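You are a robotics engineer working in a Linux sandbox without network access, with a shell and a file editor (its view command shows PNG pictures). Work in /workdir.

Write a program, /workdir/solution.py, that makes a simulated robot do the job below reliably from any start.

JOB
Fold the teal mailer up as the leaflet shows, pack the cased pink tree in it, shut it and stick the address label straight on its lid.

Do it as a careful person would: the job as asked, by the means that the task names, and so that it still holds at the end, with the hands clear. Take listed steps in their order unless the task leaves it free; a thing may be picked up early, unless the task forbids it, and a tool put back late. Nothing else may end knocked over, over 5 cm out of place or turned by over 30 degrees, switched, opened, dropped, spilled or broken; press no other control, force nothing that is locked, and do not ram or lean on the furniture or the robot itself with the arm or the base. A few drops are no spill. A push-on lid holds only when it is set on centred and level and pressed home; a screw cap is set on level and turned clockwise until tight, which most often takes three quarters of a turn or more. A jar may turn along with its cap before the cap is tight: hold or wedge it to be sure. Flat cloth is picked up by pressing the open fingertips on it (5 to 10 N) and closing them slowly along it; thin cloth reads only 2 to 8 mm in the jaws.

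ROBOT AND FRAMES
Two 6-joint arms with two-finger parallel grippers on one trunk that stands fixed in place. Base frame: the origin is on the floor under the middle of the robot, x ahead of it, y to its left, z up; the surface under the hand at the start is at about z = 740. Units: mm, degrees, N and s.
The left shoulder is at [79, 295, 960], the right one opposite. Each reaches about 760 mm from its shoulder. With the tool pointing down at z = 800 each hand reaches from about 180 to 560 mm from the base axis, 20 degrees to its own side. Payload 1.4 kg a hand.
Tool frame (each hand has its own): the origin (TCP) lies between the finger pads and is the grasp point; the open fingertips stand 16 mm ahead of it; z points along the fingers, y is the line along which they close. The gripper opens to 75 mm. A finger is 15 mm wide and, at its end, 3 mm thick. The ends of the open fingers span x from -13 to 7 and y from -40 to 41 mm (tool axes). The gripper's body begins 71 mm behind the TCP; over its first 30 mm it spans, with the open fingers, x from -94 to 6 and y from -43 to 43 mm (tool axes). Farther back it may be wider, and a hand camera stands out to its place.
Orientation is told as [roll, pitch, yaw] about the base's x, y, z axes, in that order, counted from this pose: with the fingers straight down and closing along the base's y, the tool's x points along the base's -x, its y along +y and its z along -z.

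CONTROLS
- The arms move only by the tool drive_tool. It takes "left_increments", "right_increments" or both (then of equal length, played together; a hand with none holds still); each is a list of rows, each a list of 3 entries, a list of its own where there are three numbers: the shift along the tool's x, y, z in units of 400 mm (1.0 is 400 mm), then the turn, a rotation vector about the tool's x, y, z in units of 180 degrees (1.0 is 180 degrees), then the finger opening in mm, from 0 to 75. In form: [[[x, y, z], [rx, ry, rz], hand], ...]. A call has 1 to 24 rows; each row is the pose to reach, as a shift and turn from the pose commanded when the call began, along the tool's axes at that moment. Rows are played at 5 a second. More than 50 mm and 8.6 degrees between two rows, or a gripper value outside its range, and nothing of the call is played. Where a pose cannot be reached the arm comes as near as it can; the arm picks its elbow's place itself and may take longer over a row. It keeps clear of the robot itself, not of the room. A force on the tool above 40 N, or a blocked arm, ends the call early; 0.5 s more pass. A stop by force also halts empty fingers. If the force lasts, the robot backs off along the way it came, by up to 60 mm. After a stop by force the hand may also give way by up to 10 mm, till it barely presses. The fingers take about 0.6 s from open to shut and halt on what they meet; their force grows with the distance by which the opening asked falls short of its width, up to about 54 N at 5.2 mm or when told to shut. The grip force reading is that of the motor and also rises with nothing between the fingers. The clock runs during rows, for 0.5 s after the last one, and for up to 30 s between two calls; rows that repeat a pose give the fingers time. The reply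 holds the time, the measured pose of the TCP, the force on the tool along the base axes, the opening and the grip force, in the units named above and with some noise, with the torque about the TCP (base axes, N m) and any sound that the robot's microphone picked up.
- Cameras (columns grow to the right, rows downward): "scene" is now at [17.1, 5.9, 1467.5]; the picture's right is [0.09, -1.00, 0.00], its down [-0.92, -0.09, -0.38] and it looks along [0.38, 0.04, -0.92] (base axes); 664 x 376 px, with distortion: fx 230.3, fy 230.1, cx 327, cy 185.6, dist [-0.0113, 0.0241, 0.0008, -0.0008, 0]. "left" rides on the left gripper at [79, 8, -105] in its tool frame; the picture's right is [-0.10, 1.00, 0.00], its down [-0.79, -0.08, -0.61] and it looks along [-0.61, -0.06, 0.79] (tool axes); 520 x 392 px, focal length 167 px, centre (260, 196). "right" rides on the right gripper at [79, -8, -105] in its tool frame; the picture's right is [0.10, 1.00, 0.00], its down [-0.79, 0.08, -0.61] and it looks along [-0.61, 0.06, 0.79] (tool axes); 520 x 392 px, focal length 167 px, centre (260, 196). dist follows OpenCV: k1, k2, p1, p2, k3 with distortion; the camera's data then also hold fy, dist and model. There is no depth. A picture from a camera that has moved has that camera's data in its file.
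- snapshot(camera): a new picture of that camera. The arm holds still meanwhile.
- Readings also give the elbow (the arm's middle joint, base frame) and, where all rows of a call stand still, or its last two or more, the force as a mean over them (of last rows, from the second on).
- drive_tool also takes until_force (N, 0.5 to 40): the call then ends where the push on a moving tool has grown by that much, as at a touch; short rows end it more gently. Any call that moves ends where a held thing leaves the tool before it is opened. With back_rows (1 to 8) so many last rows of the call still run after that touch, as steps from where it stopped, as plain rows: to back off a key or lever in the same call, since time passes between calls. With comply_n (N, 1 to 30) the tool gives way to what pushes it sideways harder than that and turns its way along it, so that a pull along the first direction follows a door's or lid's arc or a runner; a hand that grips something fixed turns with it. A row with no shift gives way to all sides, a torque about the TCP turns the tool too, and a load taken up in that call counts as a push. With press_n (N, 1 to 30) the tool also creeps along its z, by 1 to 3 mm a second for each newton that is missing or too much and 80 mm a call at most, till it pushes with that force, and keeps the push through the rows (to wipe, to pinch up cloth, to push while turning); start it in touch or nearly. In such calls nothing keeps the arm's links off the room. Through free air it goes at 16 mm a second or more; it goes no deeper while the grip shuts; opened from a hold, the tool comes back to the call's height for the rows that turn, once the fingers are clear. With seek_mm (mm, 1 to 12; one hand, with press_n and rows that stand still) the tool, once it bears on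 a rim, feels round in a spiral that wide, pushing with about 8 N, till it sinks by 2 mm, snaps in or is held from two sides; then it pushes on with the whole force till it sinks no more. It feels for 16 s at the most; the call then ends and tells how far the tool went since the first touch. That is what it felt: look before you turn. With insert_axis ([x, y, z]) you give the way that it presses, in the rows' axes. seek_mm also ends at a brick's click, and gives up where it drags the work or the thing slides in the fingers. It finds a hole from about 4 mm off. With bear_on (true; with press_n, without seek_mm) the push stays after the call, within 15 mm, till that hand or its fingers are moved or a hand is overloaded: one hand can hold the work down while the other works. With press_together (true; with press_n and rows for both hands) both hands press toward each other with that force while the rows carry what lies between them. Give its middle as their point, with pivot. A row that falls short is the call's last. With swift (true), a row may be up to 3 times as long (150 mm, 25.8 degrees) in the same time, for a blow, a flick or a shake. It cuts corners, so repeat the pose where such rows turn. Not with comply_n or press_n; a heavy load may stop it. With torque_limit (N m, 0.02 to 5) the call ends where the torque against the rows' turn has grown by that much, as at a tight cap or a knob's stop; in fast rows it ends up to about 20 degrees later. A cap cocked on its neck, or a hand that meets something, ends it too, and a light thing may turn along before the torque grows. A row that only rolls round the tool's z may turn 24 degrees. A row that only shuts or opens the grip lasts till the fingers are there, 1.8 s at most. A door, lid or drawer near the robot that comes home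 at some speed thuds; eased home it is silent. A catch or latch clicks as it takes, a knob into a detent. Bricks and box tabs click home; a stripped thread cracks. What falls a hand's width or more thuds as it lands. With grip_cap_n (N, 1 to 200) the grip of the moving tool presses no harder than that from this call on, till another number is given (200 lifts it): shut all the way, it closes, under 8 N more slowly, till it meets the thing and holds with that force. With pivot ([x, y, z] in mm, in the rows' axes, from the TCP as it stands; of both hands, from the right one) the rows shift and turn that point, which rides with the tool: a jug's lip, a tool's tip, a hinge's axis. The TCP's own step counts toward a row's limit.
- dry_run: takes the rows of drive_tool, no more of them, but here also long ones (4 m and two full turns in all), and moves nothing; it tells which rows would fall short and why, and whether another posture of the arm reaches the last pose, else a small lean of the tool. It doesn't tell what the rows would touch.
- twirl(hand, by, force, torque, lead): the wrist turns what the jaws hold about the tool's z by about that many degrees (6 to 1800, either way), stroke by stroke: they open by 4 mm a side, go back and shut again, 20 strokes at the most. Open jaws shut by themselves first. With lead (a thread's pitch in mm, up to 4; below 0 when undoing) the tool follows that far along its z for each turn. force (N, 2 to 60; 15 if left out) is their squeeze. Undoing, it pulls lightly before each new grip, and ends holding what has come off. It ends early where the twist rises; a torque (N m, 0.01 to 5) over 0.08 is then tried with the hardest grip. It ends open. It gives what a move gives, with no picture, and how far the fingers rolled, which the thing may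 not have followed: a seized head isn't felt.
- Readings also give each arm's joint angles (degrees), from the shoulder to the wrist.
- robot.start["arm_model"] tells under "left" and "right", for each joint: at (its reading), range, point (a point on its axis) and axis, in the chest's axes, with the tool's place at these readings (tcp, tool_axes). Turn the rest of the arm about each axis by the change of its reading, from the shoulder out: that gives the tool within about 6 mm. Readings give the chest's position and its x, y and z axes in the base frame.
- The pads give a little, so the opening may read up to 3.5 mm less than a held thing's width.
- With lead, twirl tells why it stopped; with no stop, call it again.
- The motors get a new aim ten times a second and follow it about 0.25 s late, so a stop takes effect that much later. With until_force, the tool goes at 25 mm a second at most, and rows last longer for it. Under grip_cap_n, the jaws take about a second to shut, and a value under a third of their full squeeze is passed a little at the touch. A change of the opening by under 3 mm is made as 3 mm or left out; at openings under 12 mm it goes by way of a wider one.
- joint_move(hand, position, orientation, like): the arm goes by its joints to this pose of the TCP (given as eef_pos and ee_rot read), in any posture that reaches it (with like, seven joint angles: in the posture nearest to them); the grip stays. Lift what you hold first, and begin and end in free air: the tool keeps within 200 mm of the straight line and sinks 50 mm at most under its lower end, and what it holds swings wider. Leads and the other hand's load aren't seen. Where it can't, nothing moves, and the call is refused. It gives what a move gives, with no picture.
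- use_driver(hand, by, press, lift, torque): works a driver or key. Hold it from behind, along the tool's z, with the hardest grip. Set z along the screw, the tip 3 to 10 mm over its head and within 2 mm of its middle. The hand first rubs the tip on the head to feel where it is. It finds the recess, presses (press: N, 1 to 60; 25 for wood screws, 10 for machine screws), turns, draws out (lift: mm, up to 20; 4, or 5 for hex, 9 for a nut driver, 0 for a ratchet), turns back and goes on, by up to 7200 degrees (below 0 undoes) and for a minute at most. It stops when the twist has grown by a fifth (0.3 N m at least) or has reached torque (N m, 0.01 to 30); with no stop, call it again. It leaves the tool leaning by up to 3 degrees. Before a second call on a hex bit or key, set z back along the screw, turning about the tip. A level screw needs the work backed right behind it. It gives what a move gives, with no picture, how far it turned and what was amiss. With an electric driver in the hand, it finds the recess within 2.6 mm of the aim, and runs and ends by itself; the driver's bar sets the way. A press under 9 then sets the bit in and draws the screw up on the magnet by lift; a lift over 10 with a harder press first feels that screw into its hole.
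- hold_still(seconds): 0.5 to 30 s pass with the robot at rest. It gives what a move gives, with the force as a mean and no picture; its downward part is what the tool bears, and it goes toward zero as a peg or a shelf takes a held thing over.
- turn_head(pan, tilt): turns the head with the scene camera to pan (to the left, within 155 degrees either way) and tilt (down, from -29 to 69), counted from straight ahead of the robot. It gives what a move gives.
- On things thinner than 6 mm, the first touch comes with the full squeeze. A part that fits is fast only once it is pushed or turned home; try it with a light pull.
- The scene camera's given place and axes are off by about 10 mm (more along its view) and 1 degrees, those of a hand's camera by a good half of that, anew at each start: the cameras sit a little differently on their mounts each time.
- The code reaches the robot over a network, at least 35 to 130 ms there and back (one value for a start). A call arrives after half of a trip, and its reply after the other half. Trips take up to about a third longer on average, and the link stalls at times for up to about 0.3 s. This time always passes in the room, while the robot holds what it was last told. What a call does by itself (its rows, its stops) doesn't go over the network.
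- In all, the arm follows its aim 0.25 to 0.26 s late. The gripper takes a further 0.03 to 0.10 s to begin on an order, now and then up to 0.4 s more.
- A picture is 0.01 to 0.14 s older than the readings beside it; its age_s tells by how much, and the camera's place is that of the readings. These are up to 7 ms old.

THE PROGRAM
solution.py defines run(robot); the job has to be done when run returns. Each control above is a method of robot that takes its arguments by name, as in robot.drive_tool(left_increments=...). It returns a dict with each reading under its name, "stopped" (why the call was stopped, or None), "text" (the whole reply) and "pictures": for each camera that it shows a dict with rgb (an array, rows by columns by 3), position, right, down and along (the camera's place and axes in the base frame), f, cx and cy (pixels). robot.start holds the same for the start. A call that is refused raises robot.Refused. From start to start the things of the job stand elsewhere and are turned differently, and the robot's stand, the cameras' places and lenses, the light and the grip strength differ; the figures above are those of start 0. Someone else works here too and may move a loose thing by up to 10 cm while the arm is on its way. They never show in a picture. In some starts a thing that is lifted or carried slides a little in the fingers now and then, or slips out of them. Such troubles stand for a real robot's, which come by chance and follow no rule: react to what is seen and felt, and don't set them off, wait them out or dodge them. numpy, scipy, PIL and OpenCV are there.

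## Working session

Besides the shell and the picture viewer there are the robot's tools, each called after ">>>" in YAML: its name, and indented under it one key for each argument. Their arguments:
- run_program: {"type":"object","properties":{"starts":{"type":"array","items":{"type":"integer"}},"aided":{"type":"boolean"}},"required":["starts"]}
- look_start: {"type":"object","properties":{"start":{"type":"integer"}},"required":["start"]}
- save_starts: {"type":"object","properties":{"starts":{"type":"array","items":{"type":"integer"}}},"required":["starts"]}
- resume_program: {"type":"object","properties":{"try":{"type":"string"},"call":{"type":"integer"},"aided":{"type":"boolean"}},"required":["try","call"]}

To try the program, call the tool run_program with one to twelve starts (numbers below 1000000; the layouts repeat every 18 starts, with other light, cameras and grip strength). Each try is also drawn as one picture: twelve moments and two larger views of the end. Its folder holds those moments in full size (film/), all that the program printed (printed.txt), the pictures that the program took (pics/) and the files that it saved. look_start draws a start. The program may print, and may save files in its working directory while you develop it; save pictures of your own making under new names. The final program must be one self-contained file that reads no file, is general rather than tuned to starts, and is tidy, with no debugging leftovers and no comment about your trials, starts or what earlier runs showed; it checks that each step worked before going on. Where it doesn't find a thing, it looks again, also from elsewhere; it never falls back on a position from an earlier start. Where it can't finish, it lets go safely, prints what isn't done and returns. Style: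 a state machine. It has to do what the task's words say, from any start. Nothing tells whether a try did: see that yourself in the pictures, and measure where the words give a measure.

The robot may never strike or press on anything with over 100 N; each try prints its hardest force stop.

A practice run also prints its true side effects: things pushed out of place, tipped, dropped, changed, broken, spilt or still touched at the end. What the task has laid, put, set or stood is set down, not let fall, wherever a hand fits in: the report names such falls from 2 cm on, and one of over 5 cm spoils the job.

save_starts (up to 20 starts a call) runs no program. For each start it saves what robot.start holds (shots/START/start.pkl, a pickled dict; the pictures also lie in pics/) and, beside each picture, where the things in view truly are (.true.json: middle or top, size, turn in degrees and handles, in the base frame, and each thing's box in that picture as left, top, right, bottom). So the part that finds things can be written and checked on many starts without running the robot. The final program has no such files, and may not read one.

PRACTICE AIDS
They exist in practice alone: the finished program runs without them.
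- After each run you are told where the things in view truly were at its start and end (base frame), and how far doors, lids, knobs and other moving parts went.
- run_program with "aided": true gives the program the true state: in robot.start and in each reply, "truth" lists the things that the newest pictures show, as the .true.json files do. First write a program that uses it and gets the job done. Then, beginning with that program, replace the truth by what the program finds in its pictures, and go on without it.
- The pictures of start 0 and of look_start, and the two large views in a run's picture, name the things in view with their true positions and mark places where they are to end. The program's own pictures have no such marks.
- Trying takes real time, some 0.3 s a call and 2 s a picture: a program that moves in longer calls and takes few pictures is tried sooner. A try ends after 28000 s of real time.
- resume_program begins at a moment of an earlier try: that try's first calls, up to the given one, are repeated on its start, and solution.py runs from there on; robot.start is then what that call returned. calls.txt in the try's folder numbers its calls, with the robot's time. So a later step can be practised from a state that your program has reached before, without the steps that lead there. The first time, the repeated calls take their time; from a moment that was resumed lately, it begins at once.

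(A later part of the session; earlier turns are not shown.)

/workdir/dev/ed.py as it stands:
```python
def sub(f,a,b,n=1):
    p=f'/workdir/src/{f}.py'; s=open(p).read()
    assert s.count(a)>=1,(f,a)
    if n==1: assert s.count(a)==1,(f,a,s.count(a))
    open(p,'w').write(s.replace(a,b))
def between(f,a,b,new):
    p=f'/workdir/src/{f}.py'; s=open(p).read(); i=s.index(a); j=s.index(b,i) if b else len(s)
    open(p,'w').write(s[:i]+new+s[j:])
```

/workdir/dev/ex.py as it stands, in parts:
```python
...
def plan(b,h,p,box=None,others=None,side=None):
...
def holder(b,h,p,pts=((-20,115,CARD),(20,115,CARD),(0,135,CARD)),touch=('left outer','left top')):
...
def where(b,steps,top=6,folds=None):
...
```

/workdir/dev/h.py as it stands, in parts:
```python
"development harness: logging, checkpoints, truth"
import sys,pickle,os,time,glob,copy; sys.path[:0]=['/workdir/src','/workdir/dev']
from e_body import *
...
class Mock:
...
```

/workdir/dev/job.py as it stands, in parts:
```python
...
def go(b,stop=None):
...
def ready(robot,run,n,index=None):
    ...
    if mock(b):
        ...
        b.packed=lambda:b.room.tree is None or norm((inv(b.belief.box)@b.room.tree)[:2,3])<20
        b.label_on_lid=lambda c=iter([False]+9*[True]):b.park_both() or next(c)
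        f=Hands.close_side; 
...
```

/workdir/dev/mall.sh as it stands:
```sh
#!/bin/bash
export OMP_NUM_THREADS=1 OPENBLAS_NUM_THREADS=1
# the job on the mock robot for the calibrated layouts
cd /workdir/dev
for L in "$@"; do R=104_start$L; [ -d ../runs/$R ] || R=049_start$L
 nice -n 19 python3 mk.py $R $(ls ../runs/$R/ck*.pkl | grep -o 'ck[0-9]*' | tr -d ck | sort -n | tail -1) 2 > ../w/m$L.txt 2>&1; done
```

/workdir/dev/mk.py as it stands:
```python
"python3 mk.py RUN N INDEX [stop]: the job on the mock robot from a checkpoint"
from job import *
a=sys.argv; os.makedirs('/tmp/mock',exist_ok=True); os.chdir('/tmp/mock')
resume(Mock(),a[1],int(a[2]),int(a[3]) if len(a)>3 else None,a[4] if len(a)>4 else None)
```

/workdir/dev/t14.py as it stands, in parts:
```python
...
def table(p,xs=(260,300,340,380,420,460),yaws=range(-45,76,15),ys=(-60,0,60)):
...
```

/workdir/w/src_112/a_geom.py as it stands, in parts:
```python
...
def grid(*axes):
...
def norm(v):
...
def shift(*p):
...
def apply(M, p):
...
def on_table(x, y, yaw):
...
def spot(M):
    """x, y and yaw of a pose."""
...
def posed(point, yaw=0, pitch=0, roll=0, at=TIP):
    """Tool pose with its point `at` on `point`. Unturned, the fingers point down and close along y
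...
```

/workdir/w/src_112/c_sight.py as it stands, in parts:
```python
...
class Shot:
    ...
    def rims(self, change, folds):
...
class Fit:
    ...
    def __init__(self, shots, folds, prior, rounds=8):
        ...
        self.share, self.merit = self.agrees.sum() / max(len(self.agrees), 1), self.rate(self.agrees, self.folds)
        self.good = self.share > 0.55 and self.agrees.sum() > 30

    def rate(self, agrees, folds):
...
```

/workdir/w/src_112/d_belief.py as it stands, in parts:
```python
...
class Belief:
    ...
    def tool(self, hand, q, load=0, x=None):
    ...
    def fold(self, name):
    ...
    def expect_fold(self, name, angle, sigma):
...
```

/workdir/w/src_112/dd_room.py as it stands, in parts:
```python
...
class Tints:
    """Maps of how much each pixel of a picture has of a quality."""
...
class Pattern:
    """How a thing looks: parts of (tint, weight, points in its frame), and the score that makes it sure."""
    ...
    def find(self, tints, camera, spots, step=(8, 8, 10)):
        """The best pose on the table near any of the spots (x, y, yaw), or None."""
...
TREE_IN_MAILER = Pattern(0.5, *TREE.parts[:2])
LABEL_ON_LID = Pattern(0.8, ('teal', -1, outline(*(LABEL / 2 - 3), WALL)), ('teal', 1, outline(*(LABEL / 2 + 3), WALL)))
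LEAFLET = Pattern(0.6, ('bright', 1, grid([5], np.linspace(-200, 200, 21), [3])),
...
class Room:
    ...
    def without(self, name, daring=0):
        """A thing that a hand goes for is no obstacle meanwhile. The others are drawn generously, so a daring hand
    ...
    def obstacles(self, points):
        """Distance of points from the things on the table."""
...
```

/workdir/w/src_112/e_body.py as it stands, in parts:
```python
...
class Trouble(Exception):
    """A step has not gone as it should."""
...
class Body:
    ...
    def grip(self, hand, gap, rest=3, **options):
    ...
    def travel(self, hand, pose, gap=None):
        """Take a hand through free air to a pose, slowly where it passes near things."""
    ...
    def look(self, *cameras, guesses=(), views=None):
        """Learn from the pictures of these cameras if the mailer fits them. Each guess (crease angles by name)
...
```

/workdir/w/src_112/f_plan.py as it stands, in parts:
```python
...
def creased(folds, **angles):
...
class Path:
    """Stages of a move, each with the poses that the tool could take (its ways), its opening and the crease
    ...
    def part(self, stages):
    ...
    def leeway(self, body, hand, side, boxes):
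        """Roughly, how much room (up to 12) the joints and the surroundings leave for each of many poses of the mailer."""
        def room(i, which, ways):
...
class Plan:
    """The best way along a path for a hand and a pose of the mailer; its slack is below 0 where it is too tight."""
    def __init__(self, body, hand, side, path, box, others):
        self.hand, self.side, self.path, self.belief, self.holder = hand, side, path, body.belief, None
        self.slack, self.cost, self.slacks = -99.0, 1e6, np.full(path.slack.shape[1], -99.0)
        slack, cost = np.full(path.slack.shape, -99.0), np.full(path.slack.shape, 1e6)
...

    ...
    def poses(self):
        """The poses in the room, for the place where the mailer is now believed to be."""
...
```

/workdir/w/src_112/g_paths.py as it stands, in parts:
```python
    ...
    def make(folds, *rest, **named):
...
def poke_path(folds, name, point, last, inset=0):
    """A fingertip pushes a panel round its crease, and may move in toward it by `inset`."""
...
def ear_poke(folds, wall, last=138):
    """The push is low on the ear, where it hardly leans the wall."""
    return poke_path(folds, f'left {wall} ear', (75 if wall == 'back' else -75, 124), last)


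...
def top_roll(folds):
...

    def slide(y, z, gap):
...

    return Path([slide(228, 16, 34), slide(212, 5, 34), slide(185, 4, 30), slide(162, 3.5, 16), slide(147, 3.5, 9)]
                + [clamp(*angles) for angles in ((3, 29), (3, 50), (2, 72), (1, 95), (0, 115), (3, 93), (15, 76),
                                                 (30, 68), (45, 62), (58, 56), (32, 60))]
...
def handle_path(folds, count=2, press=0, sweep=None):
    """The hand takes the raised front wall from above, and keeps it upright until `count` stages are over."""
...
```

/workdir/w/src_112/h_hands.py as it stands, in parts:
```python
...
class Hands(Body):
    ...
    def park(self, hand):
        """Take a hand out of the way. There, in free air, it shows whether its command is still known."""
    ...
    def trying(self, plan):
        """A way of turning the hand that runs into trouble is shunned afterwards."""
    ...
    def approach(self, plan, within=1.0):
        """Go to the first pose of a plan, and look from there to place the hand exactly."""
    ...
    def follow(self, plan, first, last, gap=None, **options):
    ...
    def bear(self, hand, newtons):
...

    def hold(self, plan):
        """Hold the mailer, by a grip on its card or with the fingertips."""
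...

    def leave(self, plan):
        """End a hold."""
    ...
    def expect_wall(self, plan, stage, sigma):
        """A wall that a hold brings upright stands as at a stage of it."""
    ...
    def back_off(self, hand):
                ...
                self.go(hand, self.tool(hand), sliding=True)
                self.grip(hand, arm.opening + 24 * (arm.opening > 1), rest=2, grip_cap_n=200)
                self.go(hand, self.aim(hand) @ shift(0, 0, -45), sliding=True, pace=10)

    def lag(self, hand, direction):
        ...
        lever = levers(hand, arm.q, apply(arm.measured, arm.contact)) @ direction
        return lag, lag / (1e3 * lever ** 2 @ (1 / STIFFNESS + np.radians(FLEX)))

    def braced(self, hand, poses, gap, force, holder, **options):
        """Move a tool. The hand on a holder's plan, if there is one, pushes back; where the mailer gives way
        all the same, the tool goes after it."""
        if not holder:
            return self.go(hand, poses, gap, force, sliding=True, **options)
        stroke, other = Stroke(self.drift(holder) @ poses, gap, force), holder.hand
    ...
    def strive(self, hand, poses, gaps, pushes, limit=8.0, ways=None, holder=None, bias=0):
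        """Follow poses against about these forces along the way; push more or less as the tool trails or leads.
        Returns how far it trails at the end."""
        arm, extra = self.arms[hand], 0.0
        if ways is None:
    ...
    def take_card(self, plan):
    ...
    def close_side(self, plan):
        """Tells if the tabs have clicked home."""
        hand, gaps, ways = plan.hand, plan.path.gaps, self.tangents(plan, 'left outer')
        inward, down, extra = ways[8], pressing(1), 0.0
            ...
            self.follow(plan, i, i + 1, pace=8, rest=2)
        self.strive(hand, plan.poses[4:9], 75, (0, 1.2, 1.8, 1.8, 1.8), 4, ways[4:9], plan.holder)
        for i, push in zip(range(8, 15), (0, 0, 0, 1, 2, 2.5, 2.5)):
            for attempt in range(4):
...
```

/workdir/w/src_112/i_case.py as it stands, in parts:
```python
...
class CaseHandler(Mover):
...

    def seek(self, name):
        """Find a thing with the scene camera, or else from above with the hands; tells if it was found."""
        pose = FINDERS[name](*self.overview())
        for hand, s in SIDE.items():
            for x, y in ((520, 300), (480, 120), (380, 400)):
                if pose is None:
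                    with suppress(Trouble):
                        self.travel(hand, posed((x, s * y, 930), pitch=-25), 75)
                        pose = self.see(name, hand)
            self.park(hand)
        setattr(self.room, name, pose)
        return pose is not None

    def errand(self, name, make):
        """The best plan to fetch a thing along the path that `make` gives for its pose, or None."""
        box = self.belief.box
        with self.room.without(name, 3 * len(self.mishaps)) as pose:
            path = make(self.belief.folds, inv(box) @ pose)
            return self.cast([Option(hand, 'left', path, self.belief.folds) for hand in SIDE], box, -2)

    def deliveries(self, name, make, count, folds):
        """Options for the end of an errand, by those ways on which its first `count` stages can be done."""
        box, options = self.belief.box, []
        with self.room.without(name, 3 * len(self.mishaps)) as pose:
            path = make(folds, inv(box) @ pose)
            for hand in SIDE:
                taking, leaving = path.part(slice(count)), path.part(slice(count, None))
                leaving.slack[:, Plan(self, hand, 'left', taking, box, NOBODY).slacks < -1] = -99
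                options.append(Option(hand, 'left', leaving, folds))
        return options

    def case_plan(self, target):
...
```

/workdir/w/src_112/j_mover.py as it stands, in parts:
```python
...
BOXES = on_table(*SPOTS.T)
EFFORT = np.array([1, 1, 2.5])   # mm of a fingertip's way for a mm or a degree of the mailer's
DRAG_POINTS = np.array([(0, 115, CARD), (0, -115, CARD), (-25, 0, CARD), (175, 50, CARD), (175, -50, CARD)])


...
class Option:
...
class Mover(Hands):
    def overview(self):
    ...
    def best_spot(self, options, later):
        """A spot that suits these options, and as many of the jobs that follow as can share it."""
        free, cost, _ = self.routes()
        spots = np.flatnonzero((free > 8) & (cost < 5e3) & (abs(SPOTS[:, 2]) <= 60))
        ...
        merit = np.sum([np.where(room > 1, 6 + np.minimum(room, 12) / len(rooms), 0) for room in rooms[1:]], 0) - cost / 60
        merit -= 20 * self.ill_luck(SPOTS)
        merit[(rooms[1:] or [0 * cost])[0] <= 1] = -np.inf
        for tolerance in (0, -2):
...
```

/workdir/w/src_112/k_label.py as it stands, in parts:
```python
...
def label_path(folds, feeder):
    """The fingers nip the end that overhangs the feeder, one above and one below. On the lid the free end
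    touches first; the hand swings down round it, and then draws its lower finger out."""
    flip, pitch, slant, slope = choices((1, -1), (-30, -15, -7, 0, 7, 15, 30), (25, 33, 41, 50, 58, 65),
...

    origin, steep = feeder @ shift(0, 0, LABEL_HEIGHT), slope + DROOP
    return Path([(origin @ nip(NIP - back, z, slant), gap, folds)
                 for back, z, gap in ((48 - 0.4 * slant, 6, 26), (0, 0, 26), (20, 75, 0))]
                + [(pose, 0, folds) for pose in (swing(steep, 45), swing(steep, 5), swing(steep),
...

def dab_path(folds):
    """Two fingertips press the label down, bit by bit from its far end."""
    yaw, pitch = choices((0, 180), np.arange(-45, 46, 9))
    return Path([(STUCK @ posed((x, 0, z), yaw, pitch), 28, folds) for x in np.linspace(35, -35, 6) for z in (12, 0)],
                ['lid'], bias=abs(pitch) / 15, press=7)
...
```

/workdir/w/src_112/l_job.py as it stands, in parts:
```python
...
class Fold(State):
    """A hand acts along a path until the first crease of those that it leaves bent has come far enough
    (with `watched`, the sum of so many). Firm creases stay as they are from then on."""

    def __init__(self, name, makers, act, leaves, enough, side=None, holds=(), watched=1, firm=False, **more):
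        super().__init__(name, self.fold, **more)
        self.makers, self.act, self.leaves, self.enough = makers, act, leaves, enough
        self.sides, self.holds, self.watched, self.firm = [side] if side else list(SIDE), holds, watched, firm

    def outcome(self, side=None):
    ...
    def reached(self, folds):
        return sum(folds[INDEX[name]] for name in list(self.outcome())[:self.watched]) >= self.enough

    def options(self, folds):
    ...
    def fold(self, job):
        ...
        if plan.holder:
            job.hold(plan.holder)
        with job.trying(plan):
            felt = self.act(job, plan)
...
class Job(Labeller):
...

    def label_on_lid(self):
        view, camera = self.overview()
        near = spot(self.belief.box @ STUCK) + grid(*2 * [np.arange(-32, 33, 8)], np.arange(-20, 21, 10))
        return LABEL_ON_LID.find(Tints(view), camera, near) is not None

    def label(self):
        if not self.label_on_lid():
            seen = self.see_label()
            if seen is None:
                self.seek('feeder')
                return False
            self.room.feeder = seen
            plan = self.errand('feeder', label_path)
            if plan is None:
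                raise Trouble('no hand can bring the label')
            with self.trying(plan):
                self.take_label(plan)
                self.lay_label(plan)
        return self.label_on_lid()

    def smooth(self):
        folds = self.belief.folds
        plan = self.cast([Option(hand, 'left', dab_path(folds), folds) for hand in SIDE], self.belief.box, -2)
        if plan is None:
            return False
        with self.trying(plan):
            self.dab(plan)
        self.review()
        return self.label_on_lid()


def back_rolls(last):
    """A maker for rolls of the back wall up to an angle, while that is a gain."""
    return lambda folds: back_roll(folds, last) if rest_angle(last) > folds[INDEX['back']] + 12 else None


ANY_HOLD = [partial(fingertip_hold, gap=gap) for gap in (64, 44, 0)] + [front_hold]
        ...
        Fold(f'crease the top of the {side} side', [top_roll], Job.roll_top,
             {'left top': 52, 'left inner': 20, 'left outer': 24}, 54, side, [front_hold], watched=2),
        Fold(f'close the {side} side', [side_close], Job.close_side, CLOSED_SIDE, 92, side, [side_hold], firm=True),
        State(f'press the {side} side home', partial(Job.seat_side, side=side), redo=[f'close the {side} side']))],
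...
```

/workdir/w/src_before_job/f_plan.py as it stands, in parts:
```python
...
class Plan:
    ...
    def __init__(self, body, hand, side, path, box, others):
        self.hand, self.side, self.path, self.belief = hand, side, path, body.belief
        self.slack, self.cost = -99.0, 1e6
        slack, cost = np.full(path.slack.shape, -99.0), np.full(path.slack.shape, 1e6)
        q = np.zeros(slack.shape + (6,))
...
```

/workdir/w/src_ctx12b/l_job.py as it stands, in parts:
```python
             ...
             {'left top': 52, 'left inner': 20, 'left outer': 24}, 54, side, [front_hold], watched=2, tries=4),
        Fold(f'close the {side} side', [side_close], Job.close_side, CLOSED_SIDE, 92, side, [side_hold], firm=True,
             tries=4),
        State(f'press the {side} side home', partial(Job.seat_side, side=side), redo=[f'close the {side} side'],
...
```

View /workdir/w/b.png

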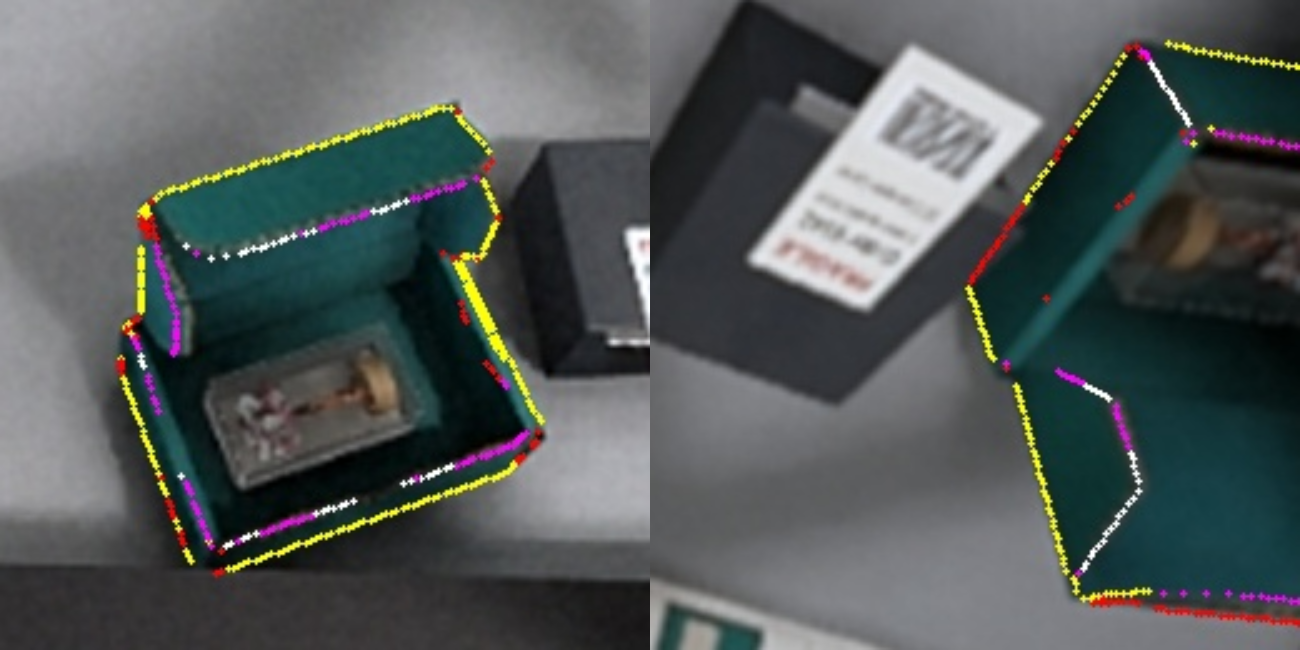

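```bash
cd /workdir/dev; cat > /tmp/e1.py <<'E'
import sys; sys.path.insert(0,'/workdir/dev')
from ed import *
# acceptance
sub('c_sight',"""        self.good = self.share > 0.55 and self.agrees.sum() > 30
""","""        faint = np.concatenate([rims.is_line for rims in self.rims])
        self.good = self.agrees.sum() > max(30, 1.1 * np.where(faint, 0.3, 1) @ ~self.agrees)
""")
# 1 thresholds
sub('l_job','''    """A hand acts along a path until the first crease of those that it leaves bent has come far enough
    (with `watched`, the sum of so many). Firm creases stay as they are from then on."""

    def __init__(self, name, makers, act, leaves, enough, side=None, holds=(), watched=1, firm=False, **more):
        super().__init__(name, self.fold, **more)
        self.makers, self.act, self.leaves, self.enough = makers, act, leaves, enough
        self.sides, self.holds, self.watched, self.firm = [side] if side else list(SIDE), holds, watched, firm
''','''    """A hand acts along a path until the first crease of those that it leaves bent has come far enough (a second
    figure is for the sum of the first two). Firm creases stay as they are from then on. With `loose`, the act itself
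    tightens a hold that moves a wall."""

    def __init__(self, name, makers, act, leaves, enough, side=None, holds=(), firm=False, loose=False, **more):
        super().__init__(name, self.fold, **more)
        self.makers, self.act, self.leaves, self.enough = makers, act, leaves, np.ravel(enough)
        self.sides, self.holds, self.firm, self.loose = [side] if side else list(SIDE), holds, firm, loose
''')
sub('l_job',"""        return sum(folds[INDEX[name]] for name in list(self.outcome())[:self.watched]) >= self.enough
""","""        return all(np.cumsum([folds[INDEX[name]] for name in self.outcome()])[:len(self.enough)] >= self.enough)
""")
sub('l_job',"""'left outer': 24}, 54, side, [front_hold], watched=2),""","""'left outer': 24}, (20, 54), side, [front_hold]),""")
sub('l_job',"""            job.hold(plan.holder)
""","""            job.hold(plan.holder, self.loose and not belief.locked[plan.holder.path.crease])
""")
sub('l_job',"""CLOSED_SIDE, 92, side, [side_hold], firm=True),""","""CLOSED_SIDE, 92, side, [side_hold], firm=True,
             loose=True),""")
sub('g_paths',"""    return Path([slide(228, 16, 34), slide(212, 5, 34), slide(185, 4, 30), slide(162, 3.5, 16), slide(147, 3.5, 9)]
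""","""    wide = np.clip(0.85 * (folds[INDEX['left inner']] - 25), 0, 41)
    return Path([slide(228, 16, 34 + wide), slide(212, 5, 34 + wide), slide(185, 4, 30 + wide / 2), slide(162, 3.5, 16),
                 slide(147, 3.5, 9)]
""")
sub('g_paths','''    """The push is low on the ear, where it hardly leans the wall."""
    return poke_path(folds, f'left {wall} ear', (75 if wall == 'back' else -75, 124), last)
''','''    """The push is low on the ear, where it hardly leans the wall. It may lift the side a little off the table."""
    folds = creased(folds, left_outer=max(folds[INDEX['left outer']], 8))
    return poke_path(folds, f'left {wall} ear', (75 if wall == 'back' else -75, 124), last)
''')
# 2 hold
between('h_hands','    def hold(self, plan):','    def leave(self, plan):','''    def hold(self, plan, loose=False):
        """Hold the mailer, by a grip on its card or with the fingertips."""
        if np.ptp(plan.path.gaps):
            self.take_card(plan)
        else:
            self.approach(plan, 4)
        if not loose:
            self.tighten(plan)

    def tighten(self, plan):
        if np.ptp(plan.path.gaps):
            self.follow(plan, 2, 3, gap=0, pace=8, turn=3)
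            self.expect_wall(plan, -1, 2)
        else:
            self.follow(plan, 1, 2, pace=8)
        self.bear(plan.hand, plan.path.press)
        plan.place = self.tool(plan.hand)

''')
sub('f_plan',"""        self.hand, self.side, self.path, self.belief, self.holder = hand, side, path, body.belief, None
""","""        self.hand, self.side, self.path, self.belief = hand, side, path, body.belief
        self.holder = self.place = None   # the other hand's plan; where a holding hand has taken its stand
""")
sub('h_hands',"""        if not holder:
            return self.go(hand, poses, gap, force, sliding=True, **options)""","""        if not holder or holder.place is None:
            return self.go(hand, poses, gap, force, sliding=True, **options)""")
sub('h_hands','''        """Follow poses against about these forces along the way; push more or less as the tool trails or leads.
        Returns how far it trails at the end."""
''','''        """Follow poses against about these forces along the way; push more or less as the tool trails or leads."""
''')
sub('h_hands',"""                    break
        return lag

    def drag""","""                    break
            if norm(apply(self.aim(hand), arm.contact) - apply(self.tool(hand), arm.contact)) > 32:
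                raise Trouble(f'the {hand} hand is caught')

    def drag""")
sub('h_hands','''        """Tells if the tabs have clicked home."""
''','''        """Tells if the tabs have clicked home. A wall that is brought upright sets its ear down on the side,
        which has to be steep by then, or it locks under the ear."""
''')
sub('h_hands',"""        self.strive(hand, plan.poses[4:9], 75, (0, 1.2, 1.8, 1.8, 1.8), 4, ways[4:9], plan.holder)
""","""        self.strive(hand, plan.poses[4:6], 75, (0, 1.2), 4, ways[4:6], plan.holder)
        if plan.holder.place is None:
            self.tighten(plan.holder)
            self.belief.expect_fold(f'{plan.side} outer', plan.path.folds[5, INDEX['left outer']], 6)
            self.look(hand)
        self.strive(hand, plan.poses[6:9], 75, 1.8, 4, ways[6:9], plan.holder)
""")
# 3 back off
sub('h_hands',"""                self.grip(hand, arm.opening + 24 * (arm.opening > 1), rest=2, grip_cap_n=200)
                self.go(hand, self.aim(hand) @ shift(0, 0, -45), sliding=True, pace=10)
""","""                gaps = arm.opening + (arm.opening > 1) * np.array([6, 24, 24])
                self.grip(hand, gaps[0], rest=2, grip_cap_n=200)
                self.go(hand, self.aim(hand) @ shift(0, 0, np.array([-7, -18, -45])), gaps, sliding=True, pace=6)
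""")
# 4 seek
between('i_case','    def seek(self, name):','    def deliveries(','''    def seek(self, name):
        """Find a thing with the scene camera, or else from above with the hands; tells if it was found.
        What is seen where something else stands counts only if nothing better is found."""
        def apart(pose):
            with self.room.without(name):
                return -np.inf if pose is None else self.room.obstacles(apply(pose, (0, 0, 20)))

        pose = FINDERS[name](*self.overview())
        for hand, s in SIDE.items():
            for x, y in ((520, 300), (480, 120), (380, 400)):
                if apart(pose) < 5:
                    with suppress(Trouble):
                        self.travel(hand, posed((x, s * y, 930), pitch=-25), 75)
                        pose = max(pose, self.see(name, hand), key=apart)
            self.park(hand)
        setattr(self.room, name, pose)
        return pose is not None

    def errand(self, name, make, count=None):
        """The best plan to fetch a thing along the path that `make` gives for its pose, or None.
        What stays behind of it is in the way again after `count` stages."""
        box, folds, daring = self.belief.box, self.belief.folds, 3 * len(self.mishaps)
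        path = make(folds, inv(box) @ getattr(self.room, name))
        options = [Option(hand, 'left', path.part(slice(None)), folds) for hand in SIDE]
        for option in options if count else ():
            leaving = Plan(self, option.hand, 'left', path.part(slice(count, None)), box, NOBODY)
            option.path.slack[:, leaving.slacks < max(-2 - daring, leaving.slacks.max() - 99)] = -99
        with self.room.without(name, daring):
            return self.cast(options, box, -2)

''')
E
python3 /tmp/e1.py; cat t81.py | head -30; export OMP_NUM_THREADS=1 OPENBLAS_NUM_THREADS=1; python3 t81.py 2>&1 | tail -30
```

```text
"largest error in strive, by state"
import re,glob,sys,collections
R=collections.defaultdict(list)
for d in sorted(sum((glob.glob('/workdir/runs/'+p) for p in sys.argv[1:]),[])):
    L=open(d+'/log.txt').read().split('\n'); start=0
    for i,l in enumerate(L):
        if l.startswith('##'):
            e=[sum(float(v)**2 for v in re.search(r'err \[(.*?)\]',x)[1].split())**.5 for x in L[start:i] if 'strive<' in x]
            if e: R[' '.join(l.split()[2:-1])].append((round(max(e)),l.split()[-1][:2]))
            start=i+1
for k,v in R.items(): print(k,' '.join(f"{a}{'' if b=='Tr' else b}" for a,b in sorted(v)))
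```

```bash
cd /workdir/dev; cat > /tmp/e2.py <<'E'
import sys; sys.path.insert(0,'/workdir/dev')
from ed import *
sub('i_case',"leaving.slacks < max(-2 - daring, leaving.slacks.max() - 99)]","leaving.slacks < -2 - daring]")
sub('h_hands',"arm.contact)) > 32:","arm.contact)) > 30:")
sub('dd_room',"LABEL_ON_LID = Pattern(0.8,","LABEL_ON_LID = Pattern(0.6,")
between('l_job','    def label_on_lid(self):','def back_rolls','''    def label_on_lid(self):
        """The pose of the label on the lid, in the mailer's frame, or None."""
        view, camera = self.overview()
        near = spot(self.belief.box @ STUCK) + grid(*2 * [np.arange(-32, 33, 8)], np.arange(-20, 21, 10))
        found = LABEL_ON_LID.find(Tints(view), camera, near)
        return None if found is None else shift(0, 0, WALL) @ inv(self.belief.box) @ found

    def label(self):
        if self.label_on_lid() is None:
            seen = self.see_label() if self.room.feeder is not None else None
            if seen is None:
                self.seek('feeder')
                return False
            self.room.feeder = seen
            plan = self.errand('feeder', label_path, 3)
            if plan is None:
                raise Trouble('no hand can bring the label')
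            with self.trying(plan):
                self.take_label(plan)
                self.lay_label(plan)
        return self.label_on_lid() is not None

    def smooth(self):
        folds, label = self.belief.folds, self.label_on_lid()
        if label is None:
            return False
        plan = self.cast([Option(hand, 'left', dab_path(folds, label), folds) for hand in SIDE], self.belief.box, -2)
        if plan is None:
            raise Trouble('no hand can press on the label')
        with self.trying(plan):
            self.dab(plan)
        self.review()
        return self.label_on_lid() is not None


''')
sub('k_label','def dab_path(folds):','def dab_path(folds, label):')
sub('k_label',"[(STUCK @ posed((x, 0, z), yaw, pitch), 28, folds)","[(label @ posed((x, 0, z), yaw, pitch), 28, folds)")
sub('k_label','''    """The fingers nip the end that overhangs the feeder, one above and one below. On the lid the free end
    touches first; the hand swings down round it, and then draws its lower finger out."""''','''    """The fingers nip the end that overhangs the feeder, one above and one below; a steep hand keeps a little farther
    off. On the lid the free end touches first; the hand swings down round it, and then draws its lower finger out."""''')
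sub('k_label',"""    origin, steep = feeder @ shift(0, 0, LABEL_HEIGHT), slope + DROOP
    return Path([(origin @ nip(NIP - back, z, slant), gap, folds)
""","""    origin, steep, off = feeder @ shift(0, 0, LABEL_HEIGHT), slope + DROOP, np.maximum(slant - 33, 0) / 9
    return Path([(origin @ nip(NIP - back - off, z + off, slant), gap, folds)
""")
sub('j_mover','''        """A spot that suits these options, and as many of the jobs that follow as can share it."""
''','''        """A spot that suits these options, and as many of the jobs that follow as can share it. The first of those
        is to steer the mailer away again."""
        folds = self.belief.folds
        if self.belief.fold('front') > 60:
            later = chain([[Option(hand, hand, handle_path(self.folds(hand)), folds) for hand in SIDE]], later)
''')
sub('job' if 0 else 'l_job','zzz','zzz') if 0 else None
E
python3 /tmp/e2.py; sed -i 's/b.label_on_lid=lambda c=iter(\[False\]+9\*\[True\]):b.park_both() or next(c)/b.label_on_lid=lambda c=iter([None]+9*[STUCK]):[b.park_both(),next(c)][1]/' job.py; grep -n "def on_table" -A4 ../src/*.py; grep -n "def spot" -A5 ../src/*.py
cat > t84.py <<'E'
from job import *
b=ready(Mock(),'112_start97',1049,23)
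folds=b.belief.folds
S=grid(np.arange(260,421,20),np.arange(-160,161,40),[20])
for name,n in (('handle',2),):
    r=np.max([Option(hand,hand,handle_path(b.folds(hand),n),folds).leeway(b,on_table(*S.T)) for hand in SIDE],0)
    print(r.reshape(9,-1).round().astype(int))
    r=np.array([max(Plan(b,hand,hand,handle_path(b.folds(hand),n),B,NOBODY).slack for hand in SIDE) for B in on_table(*S.T)])
    print(r.reshape(9,-1).round().astype(int))
b=ready(Mock(),'112_start97',870,19);folds=b.belief.folds
r=np.max([Option(hand,hand,handle_path(b.folds(hand),n),folds).leeway(b,on_table(*S.T)) for hand in SIDE],0)
print(r.reshape(9,-1).round().astype(int))
E
export OMP_NUM_THREADS=1 OPENBLAS_NUM_THREADS=1; python3 t84.py
```

```text
../src/a_geom.py:103:def on_table(x, y, yaw):
../src/a_geom.py-104-    return shift(x, y, TABLE) @ spin(0, 0, yaw)
../src/a_geom.py-105-
../src/a_geom.py-106-
../src/a_geom.py-107-def spot(M):
../src/a_geom.py:107:def spot(M):
../src/a_geom.py-108-    """x, y and yaw of a pose."""
../src/a_geom.py-109-    return vec(M[..., 0, 3], M[..., 1, 3], atand(M[..., 1, 0], M[..., 0, 0]))
../src/a_geom.py-110-
../src/a_geom.py-111-
../src/a_geom.py-112-# ---------------------------------------------------------------------------
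[[  0   0   0   0   3   4   5   5   5]
 [  0   0   0   3   4   5   5   7   8]
 [  0   0   5   7  10  10  11  12  12]
 [-27   5  11  12  12  12  12  12  12]
 [-29   2  12  12  12  12  12  12  12]
 [-37  -1  12  12  12  12  12  12  12]
 [-37  -4  12  12  12  12  12  12  12]
 [-37  -6  12  12  12  12  12  12  12]
 [-31  -9  12  12  12  12  12  12  12]]
[[-3 -3 -3 -3  4  3  4  5  7]
 [-1 -3 -1  1  6  5  6  8 10]
 [-2  0  5  7  9 10 12 14 16]
 [ 5 13 14 22 25 17 17 17 17]
 [11 18 23 28 30 28 28 17 17]
 [18 13 23 27 27 28 28 17 17]
 [18 11 13 27 25 28 28 17 17]
 [18 11 13 25 22 25 28 17 17]
 [15 18 11 23 20 22 27 17 17]]
[[  0   0   0   0   2   3   4   4   4]
 [  0   3   6   7   6  10  10  11  11]
 [  0   6   7   9  11  12  12  12  12]
 [-27   5  10  12  12  12  12  12  12]
 [-29   2  12  12  12  12  12  12  12]
 [-37  -1  12  12  12  12  12  12  12]
 [-37  -4  12  12  12  12  12  12  12]
 [-37  -6  12  12  12  12  12  12  12]
 [-31  -9  12  12  12  12  12  12  12]]
```

```bash
cd /workdir/dev; cat > /tmp/e3.py <<'E'
import sys; sys.path.insert(0,'/workdir/dev')
from ed import *
sub('j_mover','''        """A spot that suits these options, and as many of the jobs that follow as can share it. The first of those
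        is to steer the mailer away again."""
        folds = self.belief.folds
        if self.belief.fold('front') > 60:
            later = chain([[Option(hand, hand, handle_path(self.folds(hand)), folds) for hand in SIDE]], later)
''','''        """A spot that suits these options, and as many of the jobs that follow as can share it."""
''')
sub('j_mover',"""        merit -= 20 * self.ill_luck(SPOTS)
""","""        merit -= 20 * self.ill_luck(SPOTS) + np.maximum(NEAREST - SPOTS[:, 0], 0)
""")
sub('j_mover',"""EFFORT = np.array([1, 1, 2.5])   # mm of a fingertip's way for a mm or a degree of the mailer's
""","""EFFORT = np.array([1, 1, 2.5])   # mm of a fingertip's way for a mm or a degree of the mailer's
NEAREST = 320                    # nearer to the trunk than this, a hand hardly gets at the front wall
""")
E
python3 /tmp/e3.py; export OMP_NUM_THREADS=1 OPENBLAS_NUM_THREADS=1; (python3 mk.py 112_start97 870 19 > /tmp/a1.txt 2>&1 &) ; grep "right back ear" ../runs/112_start20/printed.txt | cut -c1-150; N=$(grep "right back ear" ../runs/112_start20/printed.txt | head -1| cut -d- -f1); timeout 500 python3 mk.py 112_start20 $N 11 "pack the tree" 2>&1 | cut -c1-170; cut -c1-170 /tmp/a1.txt
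```

```text
461-512 [11] fold in the right back ear: True | back ?/45 Rbear 86/88 Rinner 54/55 | box 408 -129 -36 est 410 -115 -34 118s 466M
  spot [ 420. -120.  -30.] 7s
  advance 473 11 True [ 420. -120.  -30.] 0s
  use rr 0 [[45, -10, 60], [0, -20, 50]] hold bottom 64 4 at [ 420. -120.  -30.] 12s
461-503 [11] fold in the right back ear: True | front ?/79 back ?/55 Lfear ?/77 Lbear ?/80 Linner ?/25 Rbear ?/79 Rinner ?/27 | est 420 -120 -30 13s 401M
  use rr 1 [[150, 30, -10], [135, -40, -10]] hold bottom 64 4 at [ 420. -120.  -30.] 2s
503-527 [12] fold in the right front ear: True | Rfear ?/79 | est 419 -120 -30 4s 401M
  use ll 0 [[0, -22, -58], [0, -22, 2]] hold front 26 6 at [ 419. -120.  -30.] 0s
527-560 [13] crease the top of the left side: True | Louter ?/24 Ltop ?/52 Linner ?/20 | est 419 -120 -30 1s 401M
  use ll 2 [[0, -40, -42], [0, -40, 0]] hold left back ear 26 5 at [ 419. -120.  -30.] 0s
560-622 [14] close the left side: True | front ?/89 back ?/86 Lfear ?/90 Lbear ?/90 Louter ?/90 Ltop ?/80 Linner ?/100 | est 419 -120 -30 1s 401M
  spot [ 440. -160.    0.] 8s
  advance 632 4 True [ 440. -160.    0.] 0s
  use rr 2 [[0, -28, 58], [0, -28, -2]] hold front 26 3 at [ 440. -160.    0.] 9s
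622-668 [16] crease the top of the right side: True | Router ?/24 Rtop ?/52 Rinner ?/20 | est 440 -160 0 9s 401M
  use rr 5 [[0, -40, 42], [0, -40, 0]] hold front 26 5 at [ 440. -160.    0.] 0s
668-729 [17] close the right side: True | Rfear ?/90 Rbear ?/90 Router ?/90 Rtop ?/80 Rinner ?/100 | est 439 -159 0 1s 401M
halt 729
870-870 [19] pack the tree: TROUBLE | front ?/89 back ?/86 Lfear ?/90 Lbear ?/90 Louter ?/90 Ltop ?/80 Linner ?/100 Rfear ?/90 Rbear ?/90 Router ?/90 Rtop ?/80 Rinner ?/1
pack the tree: there is no place where the hands can do it
  MOCK clear left [ 51.9 -24.1   6.4  77.6 520.8]
  case to [425. 355. 165.] None
  spot [320. -80.  20.] 7s
  advance 904 10 True [320. -80.  20.] 0s
  use ll 4 [[-90, -10, 0], [-90, -10, 0]] at [320. -80.  20.] 10s
  MOCK clear left [217.  -24.5   8.5  87.4 514.2]
  case to [320. -80. 110.] None
873-928 [19] pack the tree: True |  | est 320 -80 20 12s 259M
  use rr 0 [[30, -20, 10], [30, -20, 10]] hold lid 34 5 at [320. -80.  20.] 2s
928-959 [20] bend the tuck flap: True | tuck ?/70 | est 320 -80 20 3s 259M
  use ll 3 [[30, 40, -50], [30, -10, -60]] hold tuck 30 6 at [320. -80.  20.] 2s
959-993 [21] bend the left wing: True | Lwing ?/87 | est 320 -80 20 3s 259M
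  use rr 0 [[-60, 40, 50], [-60, 20, 50]] hold tuck 30 7 at [320. -80.  20.] 2s
993-1026 [22] bend the right wing: True | Rwing ?/87 | est 320 -80 20 3s 259M
```

```bash
cd /workdir/dev; export OMP_NUM_THREADS=1 OPENBLAS_NUM_THREADS=1; cat > t85.py <<'E'
from job import *
import j_mover
j_mover.NEAREST=0
b=ready(Mock(),'112_start97',870,19); print(spot(b.room.tree))
c=ready(Mock(),'112_start97',939,19)
os.chdir('/tmp/mock'); go(b,'bend the tuck flap')
E
python3 t85.py | cut -c1-150; cat /tmp/a1.txt | tail -8 | cut -c1-150; grep -n "case to\|make room" ../runs/112_start97/printed.txt | cut -c1-150
```

```text
[635. 415.  15.]
870-870 [19] pack the tree: TROUBLE | front ?/89 back ?/86 Lfear ?/90 Lbear ?/90 Louter ?/90 Ltop ?/80 Linner ?/100 Rfear ?/90 Rbear ?/90 Router ?/90 
pack the tree: there is no place where the hands can do it
  MOCK clear left [ 51.9 -24.1   6.4  77.6 520.8]
  case to [425. 355. 165.] None
  spot [280. -80.  20.] 7s
  advance 904 11 False [303. -57.  20.] 0s
  advance 920 2 True [280. -80.  20.] 0s
  use ll 4 [[-90, 0, 0], [-90, 0, 0]] at [280. -80.  20.] 11s
  MOCK clear left [231.4 -24.5   8.5  87.4 514.2]
  case to [280. -80. 110.] None
873-944 [19] pack the tree: True |  | est 280 -80 20 13s 263M
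halt 944
  advance 1037 4 True [400. -80.  30.] 0s
1026-1041 [23] line the mailer up: True |  | est 400 -80 30 6s 259M
  use ll 14 [[-90, -40, -25], [-90, -40, 1]] at [400. -80.  30.] 0s
1041-1071 [24] shut the lid: True | back ?/90 lid ?/90 tuck ?/89 | est 400 -80 30 1s 259M
  MOCK clear right [ 82.6  -4.7  72.3  26.8 481. ]
1071-1094 [25] lay the label on the lid: True |  | est 400 -80 30 1s 259M
1094-1115 [26] press the label down: True |  | est 400 -80 30 0s 259M
The mailer is folded, packed, shut and labelled.
3:  case to [635. 415.  15.] [646.0, 391.0, 760.0]
4:43-62 [2] make room: True |  | box 450 137 -102 est 449 152 -100 26s 377M
70:  case to [ 279. -102.  110.] [273.0, -106.0, 763.0]
```

```bash
cd /workdir/dev; export OMP_NUM_THREADS=1 OPENBLAS_NUM_THREADS=1; ls ../runs | grep -E "^(104|049)" | tr '\n' ' '; (bash mall.sh 9 11 12 &  bash mall.sh 13 15 17; wait); cat ms.py | head -20; python3 ms.py 9 11 12 13 15 17
```

```text
049_start0 049_start1 049_start11 049_start12 049_start14 049_start15 049_start16 049_start3 049_start5 049_start7 104_start1 104_start10 104_start13 104_start17 104_start2 104_start4 104_start6 104_start8 104_start9 "compact summary of mock outputs"
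import sys,re
for L in sys.argv[1:]:
    out=[]; last=None
    for l in open(f'/workdir/w/m{L}.txt'):
        l=re.sub(r'\s+',' ',l.strip())
        m=re.match(r'\d+-\d+ \[(\d+)\] .*?: (\w+)',l)
        if m:
            if m[2]!='True': out.append(f'[{m[1]}]{m[2][0]}')
            elif out and out[-1].startswith('>'): out[-1]+=f'[{m[1]}]'
        elif l.startswith('spot'): out.append('>'+l[5:].split(']')[0].replace('.','').replace('[ ','[')+']')
        elif l.startswith(('use','advance','case to','MOCK clear')): pass
        elif l!=last and l: out.append(l[:70]); last=l
    print('L'+L,' '.join(out))
L9 >[340 20 0][3][4] MOCK limit left 41.0 plate -0.5 [ 49.1 28. 134. 17.9 81.8 -35.6] [5]F MOCK limit left 42.6 plate 0.1 [ 50.8 29.6 132.4 15. 79.1 -32.9] >[380 -60 50][6][7][8][9] >[420 40 -20][10][11][12][13][14] >[460 160 30][16][17] >[340 -140 30][19][20][21][22] >[400 -120 30][23][24][25][26] The mailer is folded, packed, shut and labelled.
L11 >[420 -40 30] [5]F >[420 0 -10][11][12][13][14] >[420 40 10][16][17] >[380 -20 10][19][20][21][22][24][25][26] The mailer is folded, packed, shut and labelled.
L12 >[380 40 40][4] [5]F MOCK limit left 4.7 plate 7.2 [ 56.1 1.4 170.3 -45.3 111. -27.7] MOCK limit left 4.7 plate 6.9 [ 56.1 1.4 170.3 -45.2 110.8 -27.6] MOCK limit left 4.6 plate 6.6 [ 56.1 1.4 170.4 -45.2 110.6 -27.6] MOCK limit left 4.6 plate 6.4 [ 56.2 1.5 170.4 -45.1 110.5 -27.5] >[420 180 -10][10][11][12] >[440 100 10][13][14] >[400 220 40] MOCK limit right 1.3 plate 71.0 [19.6 68.1 28.4 61.7 29.9 4.2] >[340 160 20][20][21][22] >[380 140 30][23][24][25][26] The mailer is folded, packed, shut and labelled.
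L13 >[420 80 60] MOCK limit left 27.0 plate -0.2 [ 23.8 20.1 148. 16.6 93.3 85.2] [5]F >[340 100 -10][8][9][10][11] >[420 -40 -10][12][13][14] >[360 140 20][16][17] [19]T pack the tree: there is no place where the hands can do it >[340 -40 20][19][20][21][22][24][25][26] The mailer is folded, packed, shut and labelled.
L15 >[320 80 -30][3] >[320 20 40][4] >[360 -20 50] [5]F >[320 100 30][5][6][7] >[340 140 -10][8][9][10][11] >[460 40 -10][12][13][14] >[360 220 20][16][17] >[340 -100 20][19][20][21][22] >[400 -60 20][23][24][25][26] The mailer is folded, packed, shut and labelled.
L17 >[380 180 20][3][4] [5]F >[320 180 -10] MOCK limit right 17.4 plate 6.8 [ 62.2 28.9 152.1 -70.6 77.1 -36.1] MOCK limit right 17.5 plate 6.1 [ 62.3 28.9 152.1 -70.5 77. -36. ] MOCK limit right 17.7 plate 5.4 [ 62.3 29. 152.2 -70.3 76.8 -35.9] MOCK limit right 17.8 plate 4.6 [ 62.4 29. 152.2 -70.2 76.7 -35.8] >[440 20 -10] [12]T fold in the right front ear: no free way for the right hand >[360 180 20][16][17] >[340 -120 30][19][20][21][22] >[400 -100 30][23][24][25][26] The mailer is folded, packed, shut and labelled.
```

```bash
cd /workdir; rm -rf w/src_113; cp -r src w/src_113; cd dev; python3 -c "import h; h.sol('job')"; cat ../solution.py
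```

```text
import sys; sys.path.insert(0,'/workdir/dev')
from job import run
```

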